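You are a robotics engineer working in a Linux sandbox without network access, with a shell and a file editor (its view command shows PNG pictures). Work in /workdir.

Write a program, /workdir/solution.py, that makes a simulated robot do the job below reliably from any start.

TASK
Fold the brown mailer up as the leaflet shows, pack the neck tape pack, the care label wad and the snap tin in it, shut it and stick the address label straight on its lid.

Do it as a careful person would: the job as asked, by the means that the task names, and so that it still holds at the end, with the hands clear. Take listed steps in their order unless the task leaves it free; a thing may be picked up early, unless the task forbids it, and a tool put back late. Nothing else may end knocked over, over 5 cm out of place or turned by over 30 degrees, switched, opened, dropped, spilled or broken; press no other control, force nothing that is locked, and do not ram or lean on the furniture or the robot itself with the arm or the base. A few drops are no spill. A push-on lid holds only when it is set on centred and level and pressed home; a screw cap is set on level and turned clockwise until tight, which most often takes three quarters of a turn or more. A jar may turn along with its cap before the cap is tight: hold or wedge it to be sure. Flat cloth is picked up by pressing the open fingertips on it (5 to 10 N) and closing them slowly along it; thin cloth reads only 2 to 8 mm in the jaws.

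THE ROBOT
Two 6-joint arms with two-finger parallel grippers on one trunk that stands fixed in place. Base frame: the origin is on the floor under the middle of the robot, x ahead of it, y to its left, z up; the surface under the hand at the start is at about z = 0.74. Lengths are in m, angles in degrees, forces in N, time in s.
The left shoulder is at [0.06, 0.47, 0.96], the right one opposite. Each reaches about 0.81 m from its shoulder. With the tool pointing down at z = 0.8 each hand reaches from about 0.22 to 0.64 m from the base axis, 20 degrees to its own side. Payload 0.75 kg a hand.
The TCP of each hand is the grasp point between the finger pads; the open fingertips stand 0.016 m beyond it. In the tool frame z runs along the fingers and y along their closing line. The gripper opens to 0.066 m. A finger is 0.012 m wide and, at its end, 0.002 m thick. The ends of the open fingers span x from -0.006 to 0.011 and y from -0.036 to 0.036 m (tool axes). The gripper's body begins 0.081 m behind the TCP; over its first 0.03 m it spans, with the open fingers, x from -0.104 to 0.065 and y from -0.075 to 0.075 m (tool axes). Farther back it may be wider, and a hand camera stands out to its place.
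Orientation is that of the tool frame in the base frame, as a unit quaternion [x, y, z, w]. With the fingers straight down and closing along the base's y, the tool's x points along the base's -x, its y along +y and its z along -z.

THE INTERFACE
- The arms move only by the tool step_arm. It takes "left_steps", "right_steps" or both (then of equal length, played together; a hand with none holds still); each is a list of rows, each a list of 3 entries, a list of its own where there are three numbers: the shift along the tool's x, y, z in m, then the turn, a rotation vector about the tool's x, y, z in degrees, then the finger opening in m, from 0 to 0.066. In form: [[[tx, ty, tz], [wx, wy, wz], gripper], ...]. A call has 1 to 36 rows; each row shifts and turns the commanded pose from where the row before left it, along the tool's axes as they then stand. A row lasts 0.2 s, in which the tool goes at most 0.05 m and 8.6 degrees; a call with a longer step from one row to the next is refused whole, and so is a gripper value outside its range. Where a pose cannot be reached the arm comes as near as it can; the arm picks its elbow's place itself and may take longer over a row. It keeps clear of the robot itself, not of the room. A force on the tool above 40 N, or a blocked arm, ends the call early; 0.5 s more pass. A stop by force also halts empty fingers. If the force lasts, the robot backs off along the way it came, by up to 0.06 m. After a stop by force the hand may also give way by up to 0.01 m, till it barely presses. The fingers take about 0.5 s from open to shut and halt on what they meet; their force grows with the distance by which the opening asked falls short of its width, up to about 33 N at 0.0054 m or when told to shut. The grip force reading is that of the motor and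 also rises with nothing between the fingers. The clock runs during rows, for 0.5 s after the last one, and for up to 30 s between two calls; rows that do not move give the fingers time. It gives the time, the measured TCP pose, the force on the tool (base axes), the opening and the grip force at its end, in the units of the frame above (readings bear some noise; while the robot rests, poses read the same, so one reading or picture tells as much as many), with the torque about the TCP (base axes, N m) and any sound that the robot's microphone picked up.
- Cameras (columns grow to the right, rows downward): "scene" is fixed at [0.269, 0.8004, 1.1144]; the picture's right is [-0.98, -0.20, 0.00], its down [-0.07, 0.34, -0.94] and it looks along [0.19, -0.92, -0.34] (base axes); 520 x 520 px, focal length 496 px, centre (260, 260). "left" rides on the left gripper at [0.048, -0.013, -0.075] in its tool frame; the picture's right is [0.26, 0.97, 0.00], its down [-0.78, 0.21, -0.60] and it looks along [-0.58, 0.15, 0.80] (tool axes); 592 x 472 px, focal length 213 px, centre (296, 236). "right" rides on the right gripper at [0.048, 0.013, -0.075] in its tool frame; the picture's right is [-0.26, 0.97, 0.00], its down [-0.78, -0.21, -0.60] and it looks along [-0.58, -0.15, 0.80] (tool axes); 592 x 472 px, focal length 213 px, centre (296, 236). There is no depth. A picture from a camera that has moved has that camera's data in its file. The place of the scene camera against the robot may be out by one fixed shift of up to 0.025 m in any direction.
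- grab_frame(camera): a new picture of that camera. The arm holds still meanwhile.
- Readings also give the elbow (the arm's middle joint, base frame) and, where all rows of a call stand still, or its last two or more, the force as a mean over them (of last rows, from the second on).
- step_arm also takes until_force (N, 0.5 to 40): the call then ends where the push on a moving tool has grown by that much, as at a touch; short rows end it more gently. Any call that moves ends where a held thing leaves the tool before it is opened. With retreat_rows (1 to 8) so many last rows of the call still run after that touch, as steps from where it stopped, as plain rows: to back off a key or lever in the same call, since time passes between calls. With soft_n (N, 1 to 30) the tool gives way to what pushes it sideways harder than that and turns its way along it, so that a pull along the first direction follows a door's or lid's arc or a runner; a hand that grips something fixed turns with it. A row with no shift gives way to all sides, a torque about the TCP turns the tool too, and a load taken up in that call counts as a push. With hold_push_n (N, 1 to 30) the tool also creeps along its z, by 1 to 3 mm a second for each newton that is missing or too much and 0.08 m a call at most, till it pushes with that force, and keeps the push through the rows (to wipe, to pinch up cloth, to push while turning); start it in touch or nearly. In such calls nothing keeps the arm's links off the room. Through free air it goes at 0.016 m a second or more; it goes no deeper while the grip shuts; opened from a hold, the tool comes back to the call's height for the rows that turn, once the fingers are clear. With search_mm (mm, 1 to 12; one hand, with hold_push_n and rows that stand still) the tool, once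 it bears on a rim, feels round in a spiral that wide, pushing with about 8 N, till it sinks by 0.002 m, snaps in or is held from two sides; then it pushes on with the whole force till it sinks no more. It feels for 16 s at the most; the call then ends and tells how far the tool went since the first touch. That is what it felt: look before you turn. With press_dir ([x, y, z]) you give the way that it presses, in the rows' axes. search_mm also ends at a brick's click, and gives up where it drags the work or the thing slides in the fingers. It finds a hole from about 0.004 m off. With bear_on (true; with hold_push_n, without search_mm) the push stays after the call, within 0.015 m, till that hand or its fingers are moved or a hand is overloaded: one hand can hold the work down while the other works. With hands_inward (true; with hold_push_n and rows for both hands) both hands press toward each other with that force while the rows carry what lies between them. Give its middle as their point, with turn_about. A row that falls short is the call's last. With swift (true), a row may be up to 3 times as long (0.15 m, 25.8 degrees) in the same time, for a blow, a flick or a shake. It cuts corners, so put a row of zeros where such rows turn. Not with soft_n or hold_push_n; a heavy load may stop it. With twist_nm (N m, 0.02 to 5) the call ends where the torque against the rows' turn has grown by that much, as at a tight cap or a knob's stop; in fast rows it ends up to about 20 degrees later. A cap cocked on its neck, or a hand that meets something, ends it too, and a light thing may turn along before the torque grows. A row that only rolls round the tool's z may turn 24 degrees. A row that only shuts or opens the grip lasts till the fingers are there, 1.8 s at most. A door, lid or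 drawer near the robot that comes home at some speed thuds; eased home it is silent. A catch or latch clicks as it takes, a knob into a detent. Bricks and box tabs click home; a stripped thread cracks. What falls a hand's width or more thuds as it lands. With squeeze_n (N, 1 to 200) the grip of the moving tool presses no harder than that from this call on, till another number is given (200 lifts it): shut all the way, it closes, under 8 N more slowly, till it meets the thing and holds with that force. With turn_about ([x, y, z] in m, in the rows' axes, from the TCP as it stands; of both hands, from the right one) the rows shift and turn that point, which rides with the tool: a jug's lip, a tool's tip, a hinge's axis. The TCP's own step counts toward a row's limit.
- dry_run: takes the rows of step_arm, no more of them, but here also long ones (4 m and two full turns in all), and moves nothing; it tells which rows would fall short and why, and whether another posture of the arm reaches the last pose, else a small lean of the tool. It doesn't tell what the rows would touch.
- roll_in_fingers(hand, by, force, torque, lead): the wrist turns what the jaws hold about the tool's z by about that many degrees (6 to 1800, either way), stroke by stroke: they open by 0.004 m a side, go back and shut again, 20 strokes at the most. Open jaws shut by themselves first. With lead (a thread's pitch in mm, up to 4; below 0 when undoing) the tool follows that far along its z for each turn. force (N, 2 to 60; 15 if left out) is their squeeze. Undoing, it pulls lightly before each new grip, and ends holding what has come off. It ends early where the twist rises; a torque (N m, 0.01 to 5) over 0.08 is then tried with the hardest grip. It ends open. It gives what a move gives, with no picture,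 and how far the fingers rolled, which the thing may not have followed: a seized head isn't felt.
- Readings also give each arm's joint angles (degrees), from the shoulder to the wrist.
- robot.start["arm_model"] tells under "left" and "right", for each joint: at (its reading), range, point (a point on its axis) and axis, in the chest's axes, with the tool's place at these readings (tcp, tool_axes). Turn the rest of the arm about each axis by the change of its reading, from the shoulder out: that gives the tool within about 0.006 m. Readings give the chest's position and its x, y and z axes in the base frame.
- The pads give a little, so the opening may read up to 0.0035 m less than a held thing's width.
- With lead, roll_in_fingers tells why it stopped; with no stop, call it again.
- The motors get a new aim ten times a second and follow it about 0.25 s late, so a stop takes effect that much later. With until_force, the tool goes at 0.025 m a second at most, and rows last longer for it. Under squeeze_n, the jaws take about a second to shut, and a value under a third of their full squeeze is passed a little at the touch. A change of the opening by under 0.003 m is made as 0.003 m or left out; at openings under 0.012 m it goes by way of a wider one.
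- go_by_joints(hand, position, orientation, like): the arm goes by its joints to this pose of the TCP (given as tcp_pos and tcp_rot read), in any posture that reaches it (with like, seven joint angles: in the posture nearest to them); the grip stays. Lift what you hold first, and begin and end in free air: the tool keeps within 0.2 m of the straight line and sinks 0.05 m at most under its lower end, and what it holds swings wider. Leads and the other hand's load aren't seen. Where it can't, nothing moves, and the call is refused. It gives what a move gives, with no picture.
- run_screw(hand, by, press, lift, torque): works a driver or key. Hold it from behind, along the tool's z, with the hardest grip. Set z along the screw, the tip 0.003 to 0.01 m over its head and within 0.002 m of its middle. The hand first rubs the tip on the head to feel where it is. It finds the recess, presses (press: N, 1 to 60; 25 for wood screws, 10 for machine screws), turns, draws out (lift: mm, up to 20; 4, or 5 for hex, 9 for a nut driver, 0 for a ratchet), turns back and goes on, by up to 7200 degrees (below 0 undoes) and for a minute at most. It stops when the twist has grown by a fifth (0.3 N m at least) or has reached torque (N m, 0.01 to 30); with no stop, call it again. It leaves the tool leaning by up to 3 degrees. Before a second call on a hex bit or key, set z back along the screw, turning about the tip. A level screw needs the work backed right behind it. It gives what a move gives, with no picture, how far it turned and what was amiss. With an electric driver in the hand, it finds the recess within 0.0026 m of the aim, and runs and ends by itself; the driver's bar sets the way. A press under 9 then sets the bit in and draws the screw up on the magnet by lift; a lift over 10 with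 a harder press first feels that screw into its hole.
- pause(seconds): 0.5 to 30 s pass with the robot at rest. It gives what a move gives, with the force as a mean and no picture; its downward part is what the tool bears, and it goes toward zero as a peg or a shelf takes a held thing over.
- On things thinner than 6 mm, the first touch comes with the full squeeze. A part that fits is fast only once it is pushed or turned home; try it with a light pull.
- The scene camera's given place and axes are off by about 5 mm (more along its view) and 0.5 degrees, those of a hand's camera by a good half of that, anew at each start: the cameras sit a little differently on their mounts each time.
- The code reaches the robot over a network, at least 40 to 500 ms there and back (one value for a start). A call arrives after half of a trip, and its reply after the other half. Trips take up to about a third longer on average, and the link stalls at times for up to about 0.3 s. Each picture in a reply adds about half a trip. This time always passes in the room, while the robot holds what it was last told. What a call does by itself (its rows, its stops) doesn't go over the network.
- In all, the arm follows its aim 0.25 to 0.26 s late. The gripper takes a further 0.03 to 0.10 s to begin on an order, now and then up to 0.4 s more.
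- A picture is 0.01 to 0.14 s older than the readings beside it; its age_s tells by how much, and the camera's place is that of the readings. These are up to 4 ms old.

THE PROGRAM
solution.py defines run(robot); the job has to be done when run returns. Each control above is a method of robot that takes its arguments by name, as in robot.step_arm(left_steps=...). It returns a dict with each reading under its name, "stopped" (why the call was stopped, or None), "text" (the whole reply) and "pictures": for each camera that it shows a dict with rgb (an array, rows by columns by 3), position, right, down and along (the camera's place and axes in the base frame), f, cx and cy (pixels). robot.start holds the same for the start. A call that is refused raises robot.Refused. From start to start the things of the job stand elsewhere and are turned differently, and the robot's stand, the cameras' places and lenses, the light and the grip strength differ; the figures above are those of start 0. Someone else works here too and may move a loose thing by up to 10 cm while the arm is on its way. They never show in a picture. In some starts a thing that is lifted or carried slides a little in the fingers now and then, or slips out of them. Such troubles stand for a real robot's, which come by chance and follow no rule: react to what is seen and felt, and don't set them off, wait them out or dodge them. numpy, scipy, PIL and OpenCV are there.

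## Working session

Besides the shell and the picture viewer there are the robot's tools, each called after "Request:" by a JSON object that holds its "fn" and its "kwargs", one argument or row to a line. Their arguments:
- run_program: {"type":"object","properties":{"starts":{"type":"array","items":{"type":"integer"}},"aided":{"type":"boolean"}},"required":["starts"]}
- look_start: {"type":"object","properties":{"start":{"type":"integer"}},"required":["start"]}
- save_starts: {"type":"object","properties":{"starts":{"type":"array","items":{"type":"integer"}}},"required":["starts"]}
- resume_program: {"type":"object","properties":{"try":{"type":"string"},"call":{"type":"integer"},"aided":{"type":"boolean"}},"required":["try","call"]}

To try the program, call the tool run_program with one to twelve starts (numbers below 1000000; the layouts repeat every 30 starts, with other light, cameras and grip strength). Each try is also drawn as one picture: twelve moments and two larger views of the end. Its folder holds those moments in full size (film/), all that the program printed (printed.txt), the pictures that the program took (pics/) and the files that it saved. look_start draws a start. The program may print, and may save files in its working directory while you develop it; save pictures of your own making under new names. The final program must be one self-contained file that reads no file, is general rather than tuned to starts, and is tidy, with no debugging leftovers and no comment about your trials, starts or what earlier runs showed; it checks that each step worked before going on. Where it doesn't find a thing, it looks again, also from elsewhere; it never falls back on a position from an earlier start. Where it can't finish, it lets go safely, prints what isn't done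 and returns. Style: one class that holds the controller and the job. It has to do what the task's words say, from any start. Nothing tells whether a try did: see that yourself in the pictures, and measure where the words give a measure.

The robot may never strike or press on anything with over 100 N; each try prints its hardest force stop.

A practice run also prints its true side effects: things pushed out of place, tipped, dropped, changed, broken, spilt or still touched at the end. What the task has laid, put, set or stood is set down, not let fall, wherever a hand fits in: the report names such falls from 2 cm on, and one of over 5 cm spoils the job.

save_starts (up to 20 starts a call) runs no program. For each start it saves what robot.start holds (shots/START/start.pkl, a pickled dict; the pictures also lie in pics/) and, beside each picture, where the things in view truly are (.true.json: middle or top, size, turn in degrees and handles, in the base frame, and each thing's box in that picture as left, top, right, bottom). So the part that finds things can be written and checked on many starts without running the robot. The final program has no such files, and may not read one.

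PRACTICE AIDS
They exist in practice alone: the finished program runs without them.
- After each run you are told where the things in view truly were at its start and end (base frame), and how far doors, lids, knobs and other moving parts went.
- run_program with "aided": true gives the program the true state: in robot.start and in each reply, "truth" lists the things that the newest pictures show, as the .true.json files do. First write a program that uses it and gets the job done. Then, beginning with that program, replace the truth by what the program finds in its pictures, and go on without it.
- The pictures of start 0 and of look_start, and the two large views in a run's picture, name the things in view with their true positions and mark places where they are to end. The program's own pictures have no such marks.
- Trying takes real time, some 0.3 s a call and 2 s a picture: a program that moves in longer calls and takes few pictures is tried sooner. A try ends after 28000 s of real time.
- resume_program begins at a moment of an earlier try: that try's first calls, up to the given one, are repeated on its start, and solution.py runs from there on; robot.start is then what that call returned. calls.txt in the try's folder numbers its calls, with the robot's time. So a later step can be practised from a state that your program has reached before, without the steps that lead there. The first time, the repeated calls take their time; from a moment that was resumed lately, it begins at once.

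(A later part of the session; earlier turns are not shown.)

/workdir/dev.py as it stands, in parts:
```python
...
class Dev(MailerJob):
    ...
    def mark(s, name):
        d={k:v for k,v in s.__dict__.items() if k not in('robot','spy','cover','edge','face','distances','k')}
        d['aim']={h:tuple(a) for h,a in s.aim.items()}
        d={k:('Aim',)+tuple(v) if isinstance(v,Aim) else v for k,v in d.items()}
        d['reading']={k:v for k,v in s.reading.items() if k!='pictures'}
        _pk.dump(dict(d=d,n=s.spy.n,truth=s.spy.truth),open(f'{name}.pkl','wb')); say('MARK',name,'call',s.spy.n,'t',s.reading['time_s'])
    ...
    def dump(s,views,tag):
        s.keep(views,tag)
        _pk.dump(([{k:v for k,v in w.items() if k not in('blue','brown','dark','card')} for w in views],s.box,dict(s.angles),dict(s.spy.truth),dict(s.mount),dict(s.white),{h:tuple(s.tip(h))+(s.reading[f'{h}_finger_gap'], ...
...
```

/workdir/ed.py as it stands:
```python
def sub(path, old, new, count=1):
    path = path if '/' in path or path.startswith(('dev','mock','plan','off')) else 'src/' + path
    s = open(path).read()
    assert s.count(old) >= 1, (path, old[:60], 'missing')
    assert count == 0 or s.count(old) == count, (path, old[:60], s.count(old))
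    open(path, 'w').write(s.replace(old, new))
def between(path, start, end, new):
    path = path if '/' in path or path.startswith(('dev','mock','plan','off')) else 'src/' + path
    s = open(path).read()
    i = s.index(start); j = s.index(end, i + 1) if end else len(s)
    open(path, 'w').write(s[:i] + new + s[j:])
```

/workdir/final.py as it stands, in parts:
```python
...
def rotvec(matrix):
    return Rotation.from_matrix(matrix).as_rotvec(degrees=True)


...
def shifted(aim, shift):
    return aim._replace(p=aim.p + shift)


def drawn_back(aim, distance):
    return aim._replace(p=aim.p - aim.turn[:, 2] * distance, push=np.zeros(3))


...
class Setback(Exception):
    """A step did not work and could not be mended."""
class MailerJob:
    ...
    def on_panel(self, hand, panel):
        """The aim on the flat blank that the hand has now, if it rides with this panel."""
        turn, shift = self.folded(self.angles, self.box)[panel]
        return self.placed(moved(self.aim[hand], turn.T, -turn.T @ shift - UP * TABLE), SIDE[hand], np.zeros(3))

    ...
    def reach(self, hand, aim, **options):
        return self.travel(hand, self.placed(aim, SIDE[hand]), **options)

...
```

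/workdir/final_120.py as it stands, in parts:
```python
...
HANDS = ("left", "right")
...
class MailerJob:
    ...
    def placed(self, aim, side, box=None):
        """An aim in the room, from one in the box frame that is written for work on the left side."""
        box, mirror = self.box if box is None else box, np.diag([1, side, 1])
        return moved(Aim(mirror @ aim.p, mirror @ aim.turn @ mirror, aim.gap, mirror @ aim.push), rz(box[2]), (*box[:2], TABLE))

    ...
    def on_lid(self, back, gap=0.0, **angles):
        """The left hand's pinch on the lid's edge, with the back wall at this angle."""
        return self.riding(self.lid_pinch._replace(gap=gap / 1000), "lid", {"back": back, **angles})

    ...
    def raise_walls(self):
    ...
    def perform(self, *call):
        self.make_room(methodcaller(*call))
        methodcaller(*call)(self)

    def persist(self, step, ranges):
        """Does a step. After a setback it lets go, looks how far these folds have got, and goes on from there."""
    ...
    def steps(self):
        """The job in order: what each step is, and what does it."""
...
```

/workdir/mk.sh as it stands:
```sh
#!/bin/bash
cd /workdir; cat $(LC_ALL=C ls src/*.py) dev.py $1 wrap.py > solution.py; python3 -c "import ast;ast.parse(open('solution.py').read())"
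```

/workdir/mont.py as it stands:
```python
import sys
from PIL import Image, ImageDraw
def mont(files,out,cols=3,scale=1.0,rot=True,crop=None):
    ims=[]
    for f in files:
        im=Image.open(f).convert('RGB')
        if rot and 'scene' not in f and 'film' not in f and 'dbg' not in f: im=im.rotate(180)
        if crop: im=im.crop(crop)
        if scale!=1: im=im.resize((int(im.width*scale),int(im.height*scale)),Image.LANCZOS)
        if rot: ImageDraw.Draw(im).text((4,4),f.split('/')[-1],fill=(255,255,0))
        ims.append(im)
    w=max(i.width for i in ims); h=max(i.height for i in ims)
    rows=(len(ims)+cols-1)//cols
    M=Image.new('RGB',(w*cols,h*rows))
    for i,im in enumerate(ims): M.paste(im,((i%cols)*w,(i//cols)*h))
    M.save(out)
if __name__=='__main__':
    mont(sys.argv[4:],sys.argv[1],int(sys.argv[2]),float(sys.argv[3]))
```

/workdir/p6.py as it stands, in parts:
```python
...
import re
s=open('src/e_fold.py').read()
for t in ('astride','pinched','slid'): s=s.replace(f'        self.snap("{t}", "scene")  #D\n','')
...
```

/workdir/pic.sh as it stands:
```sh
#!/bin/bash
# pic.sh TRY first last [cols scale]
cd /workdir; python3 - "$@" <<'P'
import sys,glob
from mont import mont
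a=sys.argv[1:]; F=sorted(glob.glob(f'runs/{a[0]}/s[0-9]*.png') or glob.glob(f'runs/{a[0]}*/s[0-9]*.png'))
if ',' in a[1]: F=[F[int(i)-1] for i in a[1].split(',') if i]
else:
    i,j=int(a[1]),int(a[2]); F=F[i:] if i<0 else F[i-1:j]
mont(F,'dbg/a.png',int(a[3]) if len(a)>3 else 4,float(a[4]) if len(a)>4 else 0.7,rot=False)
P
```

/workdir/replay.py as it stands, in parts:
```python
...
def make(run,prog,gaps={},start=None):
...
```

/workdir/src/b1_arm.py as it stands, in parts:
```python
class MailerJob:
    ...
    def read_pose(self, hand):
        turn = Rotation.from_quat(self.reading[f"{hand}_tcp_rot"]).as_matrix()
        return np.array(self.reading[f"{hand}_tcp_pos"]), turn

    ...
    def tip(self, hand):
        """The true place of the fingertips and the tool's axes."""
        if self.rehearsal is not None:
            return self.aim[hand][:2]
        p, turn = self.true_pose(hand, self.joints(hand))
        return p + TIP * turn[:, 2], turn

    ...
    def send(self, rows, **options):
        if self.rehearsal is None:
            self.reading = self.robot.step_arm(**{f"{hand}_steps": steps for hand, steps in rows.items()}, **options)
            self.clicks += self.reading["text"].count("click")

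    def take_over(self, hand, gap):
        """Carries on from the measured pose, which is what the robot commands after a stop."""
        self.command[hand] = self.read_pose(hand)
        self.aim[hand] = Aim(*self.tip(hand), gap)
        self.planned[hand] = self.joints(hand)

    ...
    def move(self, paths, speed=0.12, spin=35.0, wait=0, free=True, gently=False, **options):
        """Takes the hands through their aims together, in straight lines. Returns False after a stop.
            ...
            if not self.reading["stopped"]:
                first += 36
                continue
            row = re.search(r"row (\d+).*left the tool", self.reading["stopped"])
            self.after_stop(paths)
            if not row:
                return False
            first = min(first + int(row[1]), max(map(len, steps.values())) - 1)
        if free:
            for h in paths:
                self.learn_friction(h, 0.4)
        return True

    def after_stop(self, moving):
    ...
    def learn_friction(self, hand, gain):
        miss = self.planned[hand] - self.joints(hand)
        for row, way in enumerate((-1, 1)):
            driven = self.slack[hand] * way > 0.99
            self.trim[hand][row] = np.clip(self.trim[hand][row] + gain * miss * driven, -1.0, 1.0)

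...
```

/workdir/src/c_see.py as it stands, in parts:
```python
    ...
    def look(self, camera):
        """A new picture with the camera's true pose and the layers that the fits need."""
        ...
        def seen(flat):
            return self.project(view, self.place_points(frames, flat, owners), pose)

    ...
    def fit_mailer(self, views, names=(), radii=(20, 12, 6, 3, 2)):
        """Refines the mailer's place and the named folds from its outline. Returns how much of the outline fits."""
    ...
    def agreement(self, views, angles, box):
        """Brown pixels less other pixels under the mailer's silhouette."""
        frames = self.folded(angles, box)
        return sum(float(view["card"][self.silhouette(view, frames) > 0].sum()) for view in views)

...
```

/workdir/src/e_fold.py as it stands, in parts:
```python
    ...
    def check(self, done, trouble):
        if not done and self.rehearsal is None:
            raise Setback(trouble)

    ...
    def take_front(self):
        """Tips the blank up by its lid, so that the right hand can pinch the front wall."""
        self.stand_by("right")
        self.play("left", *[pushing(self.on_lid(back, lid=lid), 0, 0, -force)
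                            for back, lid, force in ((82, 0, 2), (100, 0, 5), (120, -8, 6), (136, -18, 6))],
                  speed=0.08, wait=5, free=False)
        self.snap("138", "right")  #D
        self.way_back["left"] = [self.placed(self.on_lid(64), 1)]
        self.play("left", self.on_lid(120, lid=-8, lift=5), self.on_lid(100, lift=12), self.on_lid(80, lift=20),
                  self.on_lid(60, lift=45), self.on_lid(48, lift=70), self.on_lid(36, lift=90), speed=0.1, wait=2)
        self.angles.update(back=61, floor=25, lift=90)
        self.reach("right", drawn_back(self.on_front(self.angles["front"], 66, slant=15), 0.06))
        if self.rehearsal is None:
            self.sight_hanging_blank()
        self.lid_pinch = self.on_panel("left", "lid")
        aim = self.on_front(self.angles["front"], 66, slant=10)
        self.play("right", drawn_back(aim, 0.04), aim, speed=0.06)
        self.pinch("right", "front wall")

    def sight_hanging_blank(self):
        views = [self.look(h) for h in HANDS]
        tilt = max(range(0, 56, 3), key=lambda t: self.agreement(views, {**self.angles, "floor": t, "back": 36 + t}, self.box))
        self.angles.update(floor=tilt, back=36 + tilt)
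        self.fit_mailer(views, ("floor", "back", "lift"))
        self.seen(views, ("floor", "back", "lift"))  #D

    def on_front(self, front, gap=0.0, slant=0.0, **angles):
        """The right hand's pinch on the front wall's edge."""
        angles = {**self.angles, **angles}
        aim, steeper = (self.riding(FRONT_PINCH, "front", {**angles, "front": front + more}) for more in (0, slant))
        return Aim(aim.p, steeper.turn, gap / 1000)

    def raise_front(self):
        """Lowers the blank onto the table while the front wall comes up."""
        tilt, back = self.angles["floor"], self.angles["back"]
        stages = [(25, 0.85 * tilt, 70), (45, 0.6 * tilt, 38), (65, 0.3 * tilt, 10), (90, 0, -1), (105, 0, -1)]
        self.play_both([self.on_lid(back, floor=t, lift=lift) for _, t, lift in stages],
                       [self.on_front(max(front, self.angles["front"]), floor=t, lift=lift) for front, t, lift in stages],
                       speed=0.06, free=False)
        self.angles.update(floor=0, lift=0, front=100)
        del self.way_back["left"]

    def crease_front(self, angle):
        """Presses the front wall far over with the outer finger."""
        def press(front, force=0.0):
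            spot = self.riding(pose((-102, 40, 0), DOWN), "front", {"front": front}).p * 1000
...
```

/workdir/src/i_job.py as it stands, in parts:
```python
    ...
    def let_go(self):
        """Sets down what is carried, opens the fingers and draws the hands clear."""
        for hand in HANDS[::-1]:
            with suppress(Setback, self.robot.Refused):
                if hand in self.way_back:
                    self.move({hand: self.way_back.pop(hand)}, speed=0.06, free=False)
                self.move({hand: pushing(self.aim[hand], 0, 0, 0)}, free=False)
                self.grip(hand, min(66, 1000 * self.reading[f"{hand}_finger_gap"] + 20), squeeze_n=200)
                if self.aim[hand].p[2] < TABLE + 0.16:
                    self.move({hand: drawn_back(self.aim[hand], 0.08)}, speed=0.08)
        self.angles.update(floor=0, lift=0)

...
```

```bash
cd /workdir; python - <<'Q'
from ed import sub
sub('src/b1_arm.py','''            self.clicks += self.reading["text"].count("click")
''','''            self.clicks += self.reading["text"].count("click")
            if "out of reach" in self.reading["text"]:
                self.adrift |= set(rows)
                for hand in rows:
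                    self.take_over(hand, self.aim[hand].gap)
                raise Setback("an arm could not go all its way")
''')
sub('src/b1_arm.py','''        if free:
            for h in paths:
                self.learn_friction(h, 0.4)
        return True
''','''        for h in paths if free else ():
            if np.linalg.norm(self.read_pose(h)[0] - self.command[h][0]) > 0.03:
                self.say("ADRIFT", h, 1000 * (self.read_pose(h)[0] - self.command[h][0]))  #D
                self.adrift.add(h)
            else:
                self.learn_friction(h, 0.4)
        return True
''')
sub('src/e_fold.py','''        self.angles.update(back=61, floor=25, lift=90)
        self.reach("right", drawn_back(self.on_front(self.angles["front"], 66, slant=15), 0.06))
        if self.rehearsal is None:
            self.sight_hanging_blank()
        self.lid_pinch = self.on_panel("left", "lid")
        aim = self.on_front(self.angles["front"], 66, slant=10)
''','''        self.angles.update(back=61, lid=0, floor=25, lift=90)
        self.reach("right", drawn_back(self.on_front(self.angles["front"], 66, slant=15), 0.06))
        if self.rehearsal is None:
            self.sight_hanging_blank()
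        self.lid_pinch = self.on_panel("left", "lid")
        sag = 0.135 - self.on_front(self.angles["front"]).p[2]
        if sag > 0.003:
            self.move({"left": shifted(self.aim["left"], UP * sag)}, speed=0.05)
            self.angles["lift"] += 1000 * sag
        aim = self.on_front(self.angles["front"], 66, slant=10)
''')
sub('src/e_fold.py','''        views = [self.look(h) for h in HANDS]
        tilt = max(range(0, 56, 3), key=lambda t: self.agreement(views, {**self.angles, "floor": t, "back": 36 + t}, self.box))
        self.angles.update(floor=tilt, back=36 + tilt)
        self.fit_mailer(views, ("floor", "back", "lift"))
        self.seen(views, ("floor", "back", "lift"))  #D
''','''        """Finds how the blank hangs: it swings with the hand, and may have slid in the fingers."""
        views, aim, (tip, turn) = [self.look(h) for h in HANDS], self.aim["left"], self.tip("left")
        swing = rotvec(turn @ aim.turn.T)[2]
        self.box = np.r_[(tip + rz(swing) @ (self.box - aim.p))[:2], self.box[2] + swing]
        self.aim["left"] = aim._replace(p=tip, turn=turn)
        tilt = max(range(0, 56, 3), key=lambda t: self.agreement(views, {**self.angles, "floor": t, "back": 36 + t}, self.box))
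        self.angles.update(floor=tilt, back=36 + tilt, roll=0)
        free = ("floor", "roll", "lift", "back", "lid")
        self.fit_mailer(views, free)
        share = self.fit_mailer(views[1:], free)
        self.seen(views, free, share)  #D
        self.check(share > 0.45, "the blank does not hang as it should")
''')
sub('src/e_fold.py','''        tilt, back = self.angles["floor"], self.angles["back"]
''','''        tilt, back = self.angles["floor"], self.angles["back"]
        self.angles.update(roll=0, lid=0)
''')
sub('src/e_fold.py','''        del self.way_back["left"]

''','''        del self.way_back["left"]
        self.say("front held", self.reading["right_finger_gap"], self.reading["left_finger_gap"])  #D
        self.check(min(self.reading[f"{h}_finger_gap"] for h in HANDS) > 0.001, "the card slipped out of the fingers")

''')
sub('src/i_job.py','''self.angles.update(floor=0, lift=0)''','''self.angles.update(floor=0, roll=0, lift=0)''')
Q
grep -h "raise_front" runs/1[0-2]*/trace.txt | grep -o "g[0-9.]* " | sort | uniq -c; grep -n "after_stop\|self.send(" src/*.py | cut -c1-150
```

```text
      4 g1.7 
     16 g1.8 
     19 g1.9 
     13 g2.0 
      2 g2.1 
      8 g2.2 
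      6 g2.3 
     13 g2.4 
     10 g2.5 
      7 g2.6 
      3 g2.7 
      1 g2.9 
src/b1_arm.py:142:            return self.after_stop([hand])
src/b1_arm.py:211:            self.send({h: plan[0] for h, plan in plans.items()}, **options)
src/b1_arm.py:218:            self.after_stop(paths)
src/b1_arm.py:230:    def after_stop(self, moving):
src/b1_arm.py:238:                self.send({h: rows})
src/b1_arm.py:263:            self.send({hand: rows})
src/b1_arm.py:269:        self.send({hand: [[[0, 0, 0], [0, 0, 0], gap]] * wait}, **options)
src/b1_arm.py:271:            self.after_stop([hand])
```

```bash
cd /workdir; python - <<'Q'
from ed import sub
sub('src/b1_arm.py','''                self.adrift |= set(rows)
''','''                self.adrift = set(HANDS)
''')
Q
cat > t_state.py <<'Q'
from replay import *
run=sys.argv[1]
g,j=make(run,'final_120.py',{},run.split('start')[1])
def stop():
    d={k:v for k,v in j.__dict__.items() if k not in('robot','cover','edge','face','distances','sight_hanging_blank')}
    d['aim']={h:tuple(a) for h,a in j.aim.items()}; d['way_back']={}; d['lid_pinch']=('Aim',)+tuple(j.lid_pinch)
    d['reading']={k:v for k,v in j.reading.items() if k!='pictures'}
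    pickle.dump(dict(d=d,n=0,truth={}),open(f'dbg/state_{run}.pkl','wb')); raise SystemExit
type(j).sight_hanging_blank=lambda s:stop()
type(j).learn_friction=lambda *a:None
for name,step in list(j.steps())[:2]: step()
Q
python t_state.py 120_start137 | tail -1 & python t_state.py 120_start148 | tail -1; wait
cat > e74.py <<'Q'
def run(robot):
    j=Dev(robot,'/workdir/dbg/state_120_start%d.pkl'%(137 if robot.start['time_s']>290 else 148)); j.reading=robot.start
    j.way_back={'left':[j.placed(j.on_lid(64),1)]}; j.angles['back']=63
    real={n:getattr(Dev,n) for n in('stand_by','play','reach','take_lid','sight_hanging_blank','snap')}
    for n in('stand_by','play','reach','take_lid','snap'): setattr(Dev,n,lambda *a,**k:None)
    def sight(s):
        for n,f in real.items(): setattr(Dev,n,f)
        s.sight_hanging_blank()
    Dev.sight_hanging_blank=sight
    first=[1]
    j.persist(lambda:j.raise_walls() if first and first.pop() else j.perform('raise_walls'),{"back": (0, 110), "lid": (-60, 10), "front": (0, 110), "left wing": (0, 45)})
    j.mark('walls')
Q
./mk.sh e74.py
```

```text
156_right.png fit 0.9 [315.1 -64.1  -7.2] {'back': 58.0} -> {'back': 66.9}
153_right.png fit 0.93 [315.   80.3   0.5] {'back': 63.0} -> {'back': 63.5}
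```

Request:
{"fn": "resume_program", "kwargs": {
  "try": "120_start137",
  "call": 128,
  "aided": true
}}

```text
start 137: the program ran to its end; ended at 408 s after 48 calls; force stops 0; side effects: none; picture: runs/128_start137/film.png
truly, at the start (base frame, m): brown mailer middle [0.351, 0.128, 0.741], turned -71.0 degrees; neck tape pack middle [0.351, 0.501, 0.756], turned 11.0 degrees; brown mailer inside top [0.355, 0.13, 0.743], turned -71.0 degrees; care label wad middle [0.383, 0.367, 0.757], turned 18.0 degrees; snap tin middle [0.371, 0.433, 0.757], turned 14.0 degrees; address label middle [0.364, -0.214, 0.816], turned -67.0 degrees; brown mailer right front ear middle [0.307, -0.009, 0.741], turned to -0.0 degrees (shut 90.0, open 0.0); brown mailer front wall middle [0.268, 0.099, 0.741], turned to 0.0 degrees (shut 90.0, open 0.0); brown mailer right outer wall middle [0.392, 0.01, 0.741], turned to -0.0 degrees (shut 90.0, open 0.0); brown mailer right wall top middle [0.404, -0.023, 0.741], turned to 0.0 degrees (shut 90.0, open 0.0); brown mailer right inner wall middle [0.415, -0.055, 0.741], turned to 0.0 degrees (shut 90.0, open 0.0); brown mailer right back ear middle [0.471, 0.048, 0.741], turned to 0.0 degrees (shut 90.0, open 0.0); brown mailer left front ear middle [0.231, 0.208, 0.741], turned to -0.0 degrees (shut 90.0, open 0.0); brown mailer back wall middle [0.434, 0.157, 0.741], turned to -0.0 degrees (shut 90.0, open 0.0); brown mailer left outer wall middle [0.31, 0.246, 0.741], turned to -0.0 degrees (shut 90.0, open 0.0); label feeder middle [0.42, -0.191, 0.777], turned -67.0 degrees
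truly, at the end (base frame, m): brown mailer middle [0.318, 0.108, 0.742], turned -93.0 degrees; neck tape pack middle [0.351, 0.502, 0.756], turned 10.0 degrees; brown mailer inside top [0.322, 0.107, 0.743], turned -93.0 degrees; care label wad middle [0.383, 0.368, 0.757], turned 17.0 degrees; snap tin middle [0.371, 0.434, 0.757], turned 13.0 degrees; address label middle [0.364, -0.214, 0.816], turned -67.0 degrees; brown mailer left lid wing middle [0.406, 0.208, 0.854], turned to 14.0 degrees (shut 90.0, open 0.0); brown mailer right lid wing middle [0.4, -0.002, 0.851], turned to 0.1 degrees (shut 90.0, open 0.0); brown mailer left inner wall middle [0.327, 0.301, 0.742], turned to 0.1 degrees (shut 90.0, open 0.0); brown mailer left front ear middle [0.255, 0.221, 0.772], turned to -34.5 degrees (shut 90.0, open 0.0); brown mailer right inner wall middle [0.308, -0.086, 0.742], turned to -0.0 degrees (shut 90.0, open 0.0); brown mailer right front ear middle [0.243, 0.001, 0.772], turned to -34.5 degrees (shut 90.0, open 0.0); brown mailer left wall top middle [0.326, 0.267, 0.742], turned to 0.1 degrees (shut 90.0, open 0.0); brown mailer right wall top middle [0.31, -0.052, 0.742], turned to 0.1 degrees (shut 90.0, open 0.0); brown mailer left outer wall middle [0.324, 0.232, 0.742], turned to 0.0 degrees (shut 90.0, open 0.0); brown mailer right outer wall middle [0.311, -0.017, 0.742], turned to -0.0 degrees (shut 90.0, open 0.0)
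truly, parts that move: brown mailer right front ear turns from 90 (shut) to 0 (open) degrees: -0 at the start, -67.6 to -0 on the way, -34.5 at the end; brown mailer front wall turns from 90 (shut) to 0 (open) degrees: 0 at the start, 0 to 159.9 on the way, 93.6 at the end; brown mailer right outer wall turns from 90 (shut) to 0 (open) degrees: -0 at the start, -1.2 to 0.9 on the way, -0 at the end; brown mailer right wall top turns from 90 (shut) to 0 (open) degrees: 0 at the start, 0 to 0.1 on the way, 0.1 at the end; brown mailer right inner wall turns from 90 (shut) to 0 (open) degrees: 0 at the start, 0 to 0 on the way, -0 at the end; brown mailer right back ear turns from 90 (shut) to 0 (open) degrees: 0 at the start, -0.6 to 0.1 on the way, -0.6 at the end; brown mailer left front ear turns from 90 (shut) to 0 (open) degrees: -0 at the start, -34.5 to 0.3 on the way, -34.5 at the end; brown mailer back wall turns from 90 (shut) to 0 (open) degrees: -0 at the start, -0 to 162.9 on the way, 88.5 at the end
```

Request:
{"fn": "resume_program", "kwargs": {
  "try": "120_start148",
  "call": 135,
  "aided": true
}}

```text
start 148: the program ran to its end; ended at 361 s after 47 calls; force stops 0; side effects: none; picture: runs/129_start148/film.png
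truly, at the start (base frame, m): brown mailer middle [0.362, -0.047, 0.741], turned -127.0 degrees; neck tape pack middle [0.362, 0.19, 0.756], turned 159.0 degrees; brown mailer inside top [0.365, -0.049, 0.743], turned -127.0 degrees; care label wad middle [0.405, 0.321, 0.757], turned 166.0 degrees; snap tin middle [0.381, 0.259, 0.757], turned 162.0 degrees; address label middle [0.413, -0.361, 0.816], turned -115.0 degrees; brown mailer right outer wall middle [0.286, -0.147, 0.741], turned to -0.0 degrees (shut 90.0, open 0.0); brown mailer right back ear middle [0.362, -0.191, 0.741], turned to 0.0 degrees (shut 90.0, open 0.0); brown mailer right wall top middle [0.265, -0.174, 0.741], turned to 0.0 degrees (shut 90.0, open 0.0); brown mailer right front ear middle [0.224, -0.086, 0.741], turned to -0.0 degrees (shut 90.0, open 0.0); brown mailer back wall middle [0.432, -0.1, 0.741], turned to -0.0 degrees (shut 90.0, open 0.0); brown mailer right inner wall middle [0.245, -0.202, 0.741], turned to 0.0 degrees (shut 90.0, open 0.0); brown mailer front wall middle [0.292, 0.006, 0.741], turned to 0.0 degrees (shut 90.0, open 0.0); brown mailer right lid wing middle [0.438, -0.237, 0.741], turned to 0.0 degrees (shut 90.0, open 0.0); brown mailer lid middle [0.501, -0.152, 0.741], turned to -0.0 degrees (shut 90.0, open 0.0); brown mailer left outer wall middle [0.438, 0.053, 0.741], turned to -0.0 degrees (shut 90.0, open 0.0)
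truly, at the end (base frame, m): brown mailer middle [0.331, -0.098, 0.741], turned -89.0 degrees; neck tape pack middle [0.362, 0.19, 0.756], turned 159.0 degrees; brown mailer inside top [0.335, -0.098, 0.743], turned -89.0 degrees; care label wad middle [0.405, 0.321, 0.757], turned 166.0 degrees; snap tin middle [0.381, 0.259, 0.757], turned 162.0 degrees; address label middle [0.413, -0.361, 0.816], turned -115.0 degrees; brown mailer left lid wing middle [0.413, 0.009, 0.854], turned to 10.8 degrees (shut 90.0, open 0.0); brown mailer right lid wing middle [0.422, -0.201, 0.852], turned to 0.1 degrees (shut 90.0, open 0.0); brown mailer right front ear middle [0.267, -0.212, 0.772], turned to -27.0 degrees (shut 90.0, open 0.0); brown mailer right inner wall middle [0.336, -0.292, 0.742], turned to 0.1 degrees (shut 90.0, open 0.0); brown mailer left inner wall middle [0.326, 0.096, 0.742], turned to -0.0 degrees (shut 90.0, open 0.0); brown mailer left front ear middle [0.261, 0.013, 0.772], turned to -27.0 degrees (shut 90.0, open 0.0); brown mailer right wall top middle [0.335, -0.258, 0.742], turned to 0.2 degrees (shut 90.0, open 0.0); brown mailer left wall top middle [0.327, 0.062, 0.742], turned to 0.2 degrees (shut 90.0, open 0.0); brown mailer right outer wall middle [0.334, -0.223, 0.742], turned to 0.1 degrees (shut 90.0, open 0.0); brown mailer left outer wall middle [0.328, 0.027, 0.742], turned to 0.1 degrees (shut 90.0, open 0.0)
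truly, parts that move: brown mailer right outer wall turns from 90 (shut) to 0 (open) degrees: -0 at the start, -0 to 0.7 on the way, 0.1 at the end; brown mailer right back ear turns from 90 (shut) to 0 (open) degrees: 0 at the start, 0 to 0.4 on the way, 0.4 at the end; brown mailer right wall top turns from 90 (shut) to 0 (open) degrees: 0 at the start, 0 to 0.2 on the way, 0.2 at the end; brown mailer right front ear turns from 90 (shut) to 0 (open) degrees: -0 at the start, -55.4 to 0.8 on the way, -27 at the end; brown mailer back wall turns from 90 (shut) to 0 (open) degrees: -0 at the start, -0.1 to 162.8 on the way, 86.9 at the end; brown mailer right inner wall turns from 90 (shut) to 0 (open) degrees: 0 at the start, 0 to 0.1 on the way, 0.1 at the end; brown mailer front wall turns from 90 (shut) to 0 (open) degrees: 0 at the start, 0 to 155.3 on the way, 91.2 at the end; brown mailer right lid wing turns from 90 (shut) to 0 (open) degrees: 0 at the start, 0 to 0.1 on the way, 0.1 at the end
```

```bash
cd /workdir; for d in $(ls -d runs/* | tail -2); do echo $d; grep -v "  crease" $d/out.txt | cut -c1-230; done
```

```text
runs/128_start137
[2] see box [0.314, 0.109, 0.834] -5 t16 B=54 L=-2 ro=-1 lw=7 | l[150.9  59.1 157.7] F[-6  2  1] r[-111.9  -90.1  193.4] F[ 1 -7  1]
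      fit 0.88 [306.4 104.8  -5.8] {'floor': 14.9, 'roll': 4.0, 'lift': 76.8, 'back': 53.1, 'lid': -1.3}
    pinch front wall 3.8
    front held 0.0022 0.002
[8] see box [0.318, 0.106, 0.744] -4 t2 F=89 B=59 L=-3 ro=1 lw=7 | l[125.6  62.6 100.9] F[10 -2 -4] r[-27.  -37.1  42.1] F[-2  1 -3]
      fit 0.69 [311.4 102.3  -5.1] {'front': 90.7}
[10] see box [0.322, 0.103, 0.741] -3 t0 F=135 B=59 L=-5 rfe=-1 lw=5 | l[121.2  62.8 102.4] F[ 9 -2 -4] r[ -2.7 -39.6  30. ] F[ 3 12  4]
      fit 0.67 [317.6  98.8  -3.7] {'front': 135.8}
[22] front deep box [0.328, 0.101, 0.741] -2 t0 F=155 B=62 L=-6 rfe=-57 lw=4 | l[121.2  63.3 104.8] F[ 4  0 -3] r[ 10.4 -40.9  21.3] F[-3  3  4]
    ADRIFT right [ -1.4  -9.8 -31.9]
    ADRIFT right [ -1.6  -7.5 -35.4]
[27] see box [0.318, 0.103, 0.748] -4 t1 F=94? B=58 L=-4 rfe=-34 lw=7 | l[121.4  58.5 104.8] F[ 2  0 -2] r[ -17.8 -193.9  168.7] F[ 4  7 -2]
      fit 0.77 [315.9 102.6  -3.6] {'front': 89.7, 'back': 55.5}
    slip 0.17851684140002266
[41] back deep box [0.315, 0.106, 0.741] -4 t0 F=94 B=163 L=-55 lfe=-34 lbe=-79 rfe=-34? lw=7 | l[-26.7  61.7  74.3] F[-5  7 28] r[ -19.3 -188.4  170.1] F[-1 -2  1]
[48] see box [0.318, 0.108, 0.742] -3 t0 F=94? B=88? L=-31? lfe=-34 lbe=-45? rfe=-34 lw=14 | l[-15.4 189.6 167. ] F[ 7 -1 -2] r[ -15.2 -188.9  169. ] F[-3 -4  0]
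      fit 0.86 [311.4 102.9  -3.4] {'front': 94.1, 'back': 88.6, 'lid': -31.7, 'left front ear': -34.1, 'left back ear': -43.5, 'right front ear': -32.5, 'right back ear': -44.0}
MARK walls call 48 t 406.2
runs/129_start148
[2] see box [0.327, -0.098, 0.842] -1 t16 B=55 L=-1 rfe=1 lw=6 | l[142.9  80.2 151.5] F[1 0 1] r[-146.9  -11.3  195.1] F[ 0 -1  3]
      fit 0.67 [326.7 -92.4  -1.5] {'floor': 16.1, 'roll': -2.2, 'lift': 87.3, 'back': 50.6, 'lid': 3.8}
    pinch front wall 2.9
    front held 0.0029 0.0022
[8] see box [0.331, -0.099, 0.742] 0 t0 F=90 B=54 L=-4 rfe=1 lw=5 | l[120.6  77.4  87.7] F[12 -6 -4] r[-28.1 -36.4  43. ] F[-1  2 -2]
      fit 0.8 [335.3 -93.4  -0. ] {'front': 91.1}
[10] see box [0.333, -0.102, 0.741] 1 t0 F=135 B=55 L=-4 lw=4 | l[119.   77.5  88.3] F[10 -5 -4] r[  1.3 -36.2  33.5] F[4 7 2]
      fit 0.75 [338.6 -96.1   1.3] {'front': 134.4}
[20] front deep box [0.338, -0.102, 0.741] 1 t0 F=152 B=58 L=-6 rfe=-46 lw=4 | l[119.7  77.6  91.1] F[ 5 -2 -3] r[ 13.2 -36.   25. ] F[-3  0  2]
[24] see box [0.33, -0.104, 0.747] 1 t1 F=92? B=56 L=-4 rfe=-27 lw=3 | l[115.4  72.4  91.9] F[ 3 -2 -2] r[ -21.  -192.   169.2] F[ 7  3 -2]
      fit 0.64 [339.6 -93.4   1.2] {'front': 80.4, 'back': 53.3}
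    slip -1.1055614819012183
[40] back deep box [0.325, -0.099, 0.741] 1 t0 F=91 B=161 L=-53 lfe=-27 lbe=-75 rfe=-27? lw=3 | l[-27.   75.3  63.8] F[-3 -2 12] r[ -17.1 -189.   169. ] F[ 0 -1  1]
[47] see box [0.331, -0.098, 0.741] 1 t0 F=91? B=87? L=-28? lfe=-27 lbe=-42? rfe=-27 lw=11 | l[-14.9 190.9 169.6] F[1 1 3] r[ -17.5 -189.1  168. ] F[-1  1  0]
      fit 0.92 [336.3 -93.6   2. ] {'front': 90.7, 'back': 87.0, 'lid': -28.3, 'left front ear': -26.8, 'left back ear': -41.9, 'right front ear': -27.2, 'right back ear': -44.6}
MARK walls call 47 t 360.6
```

```bash
cd /workdir; sed -n 14,24p runs/128_start137/trace.txt; echo; grep -n "crease_front" runs/121_start137/trace.txt | tail -6; grep -A3 "crease>wait" runs/121_start148/trace.txt | head -5; grep "  crease" runs/128_start137/out.txt | head -12;  ./pic.sh 128_start137 5 7 3 0.8
```

```text
18 t332 crease_front>crease rx5 [  7.8 -41.6  17.9] F[-6  7 20] g62.8 
19 t334 crease_front>crease rx3 [  9.5 -41.5  19.3] F[-5 -2  4] g63.0 
20 t345 crease>wait lx0 [121.2  63.3 104.8] F[ 4  0 -3] g2.3 rx0 [ 10.4 -40.9  21.3] F[-3  3  4] g62.8 
23 t349 raise_walls>crease_front rx10 [-38.3 -40.9  42.3] F[ 6 12 -4] g61.9 
24 t351 raise_walls>crease_front rx3 [-39.6 -40.5 101.6] F[ 1  0 -6] g61.9 
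25 t352 travel>pin_command rx0 [-39.8 -40.5 102.6] F[ 1  1 -5] g61.9 
26 t356 stand_by>travel rx14 [ -19.5 -190.3  168.7] F[ 4  7 -2] g66.1 
28 t358 stand_by>travel rx2 [ -20.3 -191.   169.8] F[-2 -6  1] g66.1 
29 t361 raise_walls>crease_back lx10 [ 58.   63.5 122.2] F[ 9 -4  4] g2.0 
30 t364 raise_walls>crease_back lx9 [ -3.1  61.7 101. ] F[-2  1 21] g2.0 
31 t366 crease_back>crease lx5 [-6.5 61.7 96.9] F[-2  2 22] g2.0 

106:141 t322 crease_front>crease rx5 [  5.6 -38.7  23.6] F[-11  -3  23] g64.3 
107:142 t324 crease_front>crease rx5 [  5.8 -38.6  22.4] F[-10   0  23] g63.5 
108:143 t326 crease_front>crease rx5 [  6.7 -39.   20.1] F[-5  8 20] g63.2 
109:144 t328 crease_front>crease rx2 [  7.1 -38.8  20.7] F[-8 -4  2] g63.5 
111:146 t342 raise_walls>crease_front rx9 [-36.9 -38.5  45.8] F[ 6 12 -4] g62.3 
112:147 t343 raise_walls>crease_front rx3 [-39.2 -40.5 106.6] F[ 0  0 -5] g62.3 
132 t268 crease>wait lx0 [113.3  60.1 104.6] F[ 5  1 -1] g2.2 rx0 [ 13.  -39.   23.2] F[-5 -3  1] g63.4 
133 t270 raise_walls>crease_front rx9 [-38.6 -40.1  45.8] F[ 6  7 -3] g62.3 
134 t272 raise_walls>crease_front rx3 [-39.2 -39.6 104. ] F[ 0 -1 -5] g62.3 
135 t274 stand_by>travel rx11 [ -19.  -189.8  170.5] F[ 6  2 -1] g65.9 
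--
    crease 9.0 138.8141109913715 [-8.  -3.  13.5]
    crease 10.5 142.81909081418357 [-10.6  -4.5  15.2]
    crease 12.0 144.7942649800986 [-12.   -6.4  18.6]
    crease 13.5 147.90827790905027 [-14.5  -9.7  21.2]
    crease 15.0 149.06613708669727 [-12.2  -6.1  23.3]
    crease 16.5 150.3807582112397 [-13.2  -5.2  22.1]
    crease 18.0 153.20781940748262 [-7.3  2.9 22.7]
    crease 19.5 159.23833640797972 [-6.4  7.4 19.9]
    crease 9.0 142.36826619426094 [-2.   2.5 21.5]
    crease 10.5 145.84752913650792 [-2.4  1.9 22.9]
    crease 12.0 148.88243461954212 [-3.  -0.1 25.9]
    crease 13.5 151.558471451041 [-3.3  2.8 27.5]
```

```bash
cd /workdir; python - <<'Q'
from ed import sub
sub('src/b1_arm.py','''            if np.linalg.norm(self.read_pose(h)[0] - self.command[h][0]) > 0.03:
                self.say("ADRIFT", h, 1000 * (self.read_pose(h)[0] - self.command[h][0]))  #D
''','''            if np.linalg.norm(self.tip(h)[0] - self.aim[h].p) > 0.025:
                self.say("ADRIFT", h, 1000 * (self.tip(h)[0] - self.aim[h].p))  #D
''')
Q
./final.sh; cp final.py solution.py; cp final.py final_130.py; rm -rf src_bak_130; cp -r src src_bak_130
timeout 500 python - <<'Q' 2>&1 | tail -8 | cut -c1-220
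from replay import *
g,j=make('120_start137','final.py',{},'137')
try:
    for name,step in list(j.steps())[:2]: step()
except AssertionError as e: print('pictures ran out',e)
Q
diff final_120.py final.py; cat src/c_things.py | head -130
```

```text
unused: ['__init__']
undefined: set()
2061 lines, longest 130 >130: 0
130_left.png fit 0.91 [314.   80.6  -0.4] {'left wing': 20.0} -> {'left wing': 27.2}
  pinch lid's wing 1 tip [168.6  97.2  46. ] room [0.4832, 0.1766, 0.786]
  pinch lid 1 tip [106.3  66.  103.4] room [0.4207, 0.1459, 0.8434]
153_right.png fit 0.93 [315.   80.3   0.5] {'back': 63.0} -> {'back': 63.5}
163_right.png fit 0.79 [306.2 100.3  -4.8] {'floor': 3.0, 'roll': 0.0, 'lift': 90.0, 'back': 39.0, 'lid': 0.0} -> {'floor': 15.0, 'roll': 4.0, 'lift': 78.2, 'back': 54.4, 'lid': -3.7}
163_right.png fit 0.88 [306.5 104.6  -5.8] {'floor': 15.0, 'roll': 4.0, 'lift': 78.2, 'back': 54.4, 'lid': -3.7} -> {'floor': 14.9, 'roll': 4.0, 'lift': 77.0, 'back': 52.7, 'lid': -1.0}
  pinch front wall 1 tip [-94.7 -37.1 135. ] room [0.2085, 0.0772, 0.875]
pictures ran out ('right', 'runs/120_start137/pics/176_left.png')
338a339,343
>             if "out of reach" in self.reading["text"]:
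>                 self.adrift = set(HANDS)
>                 for hand in rows:
>                     self.take_over(hand, self.aim[hand].gap)
>                 raise Setback("an arm could not go all its way")
431,432c436,439
<         if free:
<             for h in paths:
---
>         for h in paths if free else ():
>             if np.linalg.norm(self.tip(h)[0] - self.aim[h].p) > 0.025:
>                 self.adrift.add(h)
>             else:
676c683
<                 tilt, heel = ry(angles.get("floor", 0.0)), PANELS["back"].hinge
---
>                 tilt, heel = rx(angles.get("roll", 0.0)) @ ry(angles.get("floor", 0.0)), PANELS["back"].hinge
1329c1336
<         self.angles.update(back=61, floor=25, lift=90)
---
>         self.angles.update(back=61, lid=0, floor=25, lift=90)
1333a1341,1344
>         sag = 0.135 - self.on_front(self.angles["front"]).p[2]
>         if sag > 0.003:
>             self.move({"left": shifted(self.aim["left"], UP * sag)}, speed=0.05)
>             self.angles["lift"] += 1000 * sag
1339c1350,1354
<         views = [self.look(h) for h in HANDS]
---
>         """Finds how the blank hangs: it swings with the hand, and may have slid in the fingers."""
>         views, aim, (tip, turn) = [self.look(h) for h in HANDS], self.aim["left"], self.tip("left")
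>         swing = rotvec(turn @ aim.turn.T)[2]
>         self.box = np.r_[(tip + rz(swing) @ (self.box - aim.p))[:2], self.box[2] + swing]
>         self.aim["left"] = aim._replace(p=tip, turn=turn)
1341,1342c1356,1360
<         self.angles.update(floor=tilt, back=36 + tilt)
<         self.fit_mailer(views, ("floor", "back", "lift"))
---
>         self.angles.update(floor=tilt, back=36 + tilt, roll=0)
>         free = ("floor", "roll", "lift", "back", "lid")
>         self.fit_mailer(views, free)
>         share = self.fit_mailer(views[1:], free)
>         self.check(share > 0.45, "the blank does not hang as it should")
1352a1371
>         self.angles.update(roll=0, lid=0)
1358a1378
>         self.check(min(self.reading[f"{h}_finger_gap"] for h in HANDS) > 0.001, "the card slipped out of the fingers")
1935c1955
<         self.angles.update(floor=0, lift=0)
---
>         self.angles.update(floor=0, roll=0, lift=0)

    # ---------------------------------------------------------------- finding the loose things

    @staticmethod
    def table_colour(view):
        """The colour of the bare table, which fills the near part of a picture from above."""
        pixels = view["rgb"][:150][view["card"][:150] < -0.9]
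        return np.median(pixels[pixels.sum(1) >= np.median(pixels.sum(1))], 0)

    def hidden(self, view, height):
        """Which pixels the camera's own fingers cover, or card that stands higher than this."""
        rows, columns = view["dark"].shape
        rays = self.rays(view, np.stack(np.meshgrid(np.arange(2, columns, 4), np.arange(2, rows, 4)), -1))
        depth = self.depth_of_card(self.folded(self.angles, self.box), view["pose"][0], rays.reshape(-1, 3))[0]
        covered = view["pose"][0][2] + np.minimum(depth.reshape(rays.shape[:2]), 9) * np.minimum(rays[..., 2], -0.1) > height
        mask = cv2.resize(covered.astype(np.uint8), (columns, rows), interpolation=cv2.INTER_NEAREST)
        for side in (-1, 1):
            finger = (FINGER + (0, view["gap"] / 2, TIP)) * (1, side, 1)
            pixels, depth = self.project(view, finger, self.mount[view["camera"]])
            cv2.fillConvexPoly(mask, cv2.convexHull(np.round(pixels[depth > 0.004]).astype(np.int32)), 1)
        return cv2.dilate(mask, np.ones((15, 15), np.uint8))

    def tint(self, view, colour):
        """How much of a colour each pixel has, with the print on things closed over."""
        rgb = cv2.GaussianBlur(view["rgb"].astype(np.float32), (0, 0), 0.7) / self.white[view["camera"]].astype(np.float32)
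        red, green, blue = np.moveaxis(rgb / (rgb.sum(-1, keepdims=True) + 0.3), -1, 0)
        layer = {"blue": np.clip((blue - red) / 0.25, 0, 1),
                 "olive": np.clip(np.minimum((green - blue - 0.02) / 0.05, (green - red + 0.025) / 0.035), 0, 1),
                 "any": np.clip(abs(red - blue) / 0.08, 0, 1) * (self.silhouette(view, self.folded(self.angles, self.box)) == 0),
                 "white": rgb.min(-1)}[colour]
        return cv2.morphologyEx(layer, cv2.MORPH_CLOSE, np.ones((5, 5), np.uint8))

    def ground(self, name, place):
        """How high over the table a thing stands at this place."""
        in_box = np.all(abs(self.to_box(np.r_[place[:2], 0])[:2]) < (0.056, 0.09))
        if name == "label":
            return LID_TOP if in_box else FEEDER[2] / 1000
        if in_box:
            return CARD
        board, size = self.places.get("board"), np.array(THINGS["board"].size) / 1000
        on_board = name != "board" and board is not None and np.all(abs((place - board) @ rz(board[2]))[:2] < size[:2] / 2)
        return size[2] * on_board

    @staticmethod
    def solid(name, place, ground=0.0, sides=False):
        """Points that span a thing's top, or its top and sides."""
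        length, width, height = THINGS[name].size
        round_it = np.arange(0, 360, 20)
        rim = np.c_[cos(round_it), sin(round_it)] if length == width else np.array([(1, 1), (1, -1), (-1, -1), (-1, 1)])
        rim = (rim * (length, width) / 2000) @ rz(place[2])[:2, :2].T + place[:2]
        return np.vstack([np.c_[rim, np.full(len(rim), TABLE + ground + level / 1000)] for level in (height, 0)[:1 + sides]])

    def contrast(self, view, layer, hidden, points, reach):
        """How much a layer falls off across the outline of these points, all round; nan where it is out of sight."""
        pixels, depth = self.project(view, points)
        hull = cv2.convexHull(np.clip(pixels, -2000, 2000).astype(np.float32))[:, 0]
        hull = np.vstack([hull, hull[:1]])
        run = np.r_[0, np.cumsum(np.linalg.norm(np.diff(hull, axis=0), axis=1))]
        ends = np.stack([np.interp(np.linspace(0, run[-1], 81), run, hull[:, i]) for i in (0, 1)], -1)
        middles, outward = (ends[1:] + ends[:-1]) / 2, unit(np.diff(ends, axis=0))[:, ::-1] * (reach, -reach)
        inside, outside = (self.sample(layer, middles + way * outward) for way in (-1, 1))
        seen = self.in_sight(view, middles, depth.min()) & (self.sample(hidden, middles, 0) == 0)
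        return np.where(seen, (inside - outside) / np.maximum(inside, 0.6), np.nan)

    def candidates(self, views, layers, name, middle, radius):
        """The few places within a radius where, seen from above, a thing's shape stands out best."""
        cell, (length, width, height) = 0.003, THINGS[name].size
        half = int(np.hypot(length, width) / 2000 / cell) + 5
        count = int(radius / cell) + half
        grid = (middle[:2] - count * cell, (2 * count + 1,) * 2, cell, TABLE + self.ground(name, middle) + height / 1000)
        total, weight = np.zeros((2, *grid[1]), np.float32)
        for view, (layer, hidden) in zip(views, layers):
            top, seen = self.top_view(view, layer, *grid)
            seen &= self.top_view(view, hidden, *grid)[0] == 0
            total, weight = total + top * seen, weight + seen
        mean, seen, found = total / np.maximum(weight, 1), np.minimum(weight, 1), []
        for yaw in range(0, 180 if length != width else 1, 10):
            shape = np.zeros((2 * half + 1,) * 2, np.float32)
            rim = self.solid(name, np.array([0, 0, yaw]))[:, 1::-1] / cell + half
            cv2.fillConvexPoly(shape, cv2.convexHull(np.round(rim).astype(np.int32)), 1)
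            ring = cv2.dilate(shape, np.ones((7, 7), np.uint8)) - shape
            inside, around, shown, shown_around = (cv2.matchTemplate(top, mask / mask.sum(), cv2.TM_CCORR)
                                                   for top in (mean, seen) for mask in (shape, ring))
            score = inside - shown * around / (shown_around + 0.01)
            for _ in range(3):
                _, best, _, (column, row) = cv2.minMaxLoc(score)
                found.append((best, np.r_[grid[0] + cell * (np.array([row, column]) + half), yaw]))
                cv2.circle(score, (column, row), 12, -1, -1)
        kept = []
        for _, place in sorted(found, key=lambda candidate: -candidate[0]):
            if all(np.linalg.norm((place - other)[:2]) > 0.03 for other in kept):
                kept.append(place)
        return kept[:4]

    def find(self, views, name, middle, radius):
        """Where a thing lies, as x, y and yaw, or None. Its sides may be in shade and show no colour."""
        (_, _, height), colour = THINGS[name]
        above = TABLE + self.ground(name, middle) + height / 1000 + 0.015
        layers = [(self.tint(view, colour), self.hidden(view, above)) for view in views]

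        def contrasts(place, ground, sides, reach):
            points = self.solid(name, place, ground, sides)
            return np.concatenate([self.contrast(view, *layer, points, reach) for view, layer in zip(views, layers)])

        fits = []
        for place, sides in product(self.candidates(views, layers, name, np.array(middle, float), radius),
                                    {False, colour != "white"}):
            for reach in (5.0, 2.5, 1.5):
                ground = self.ground(name, place)
                place = self.climb(lambda x: np.nansum(np.tanh(2 * contrasts(x, ground, sides, reach))), place,
                                   np.array([0.001, 0.001, 1.5]) * reach)
            edges = contrasts(place, ground, sides, 2.0)
            fits.append(((edges > (0.1 if colour == "white" else 0.3)).sum() / max(np.isfinite(edges).sum(), 50), place))
        share, place = max(fits, key=lambda fit: fit[0])
        self.shares = sorted(round(float(fit[0]), 2) for fit in fits)[::-1]  #D
        self.found(views, name, place, share)  #D
        return np.r_[place[:2], wrap(place[2] + 90, 180) - 90] if share > 0.75 else None
```

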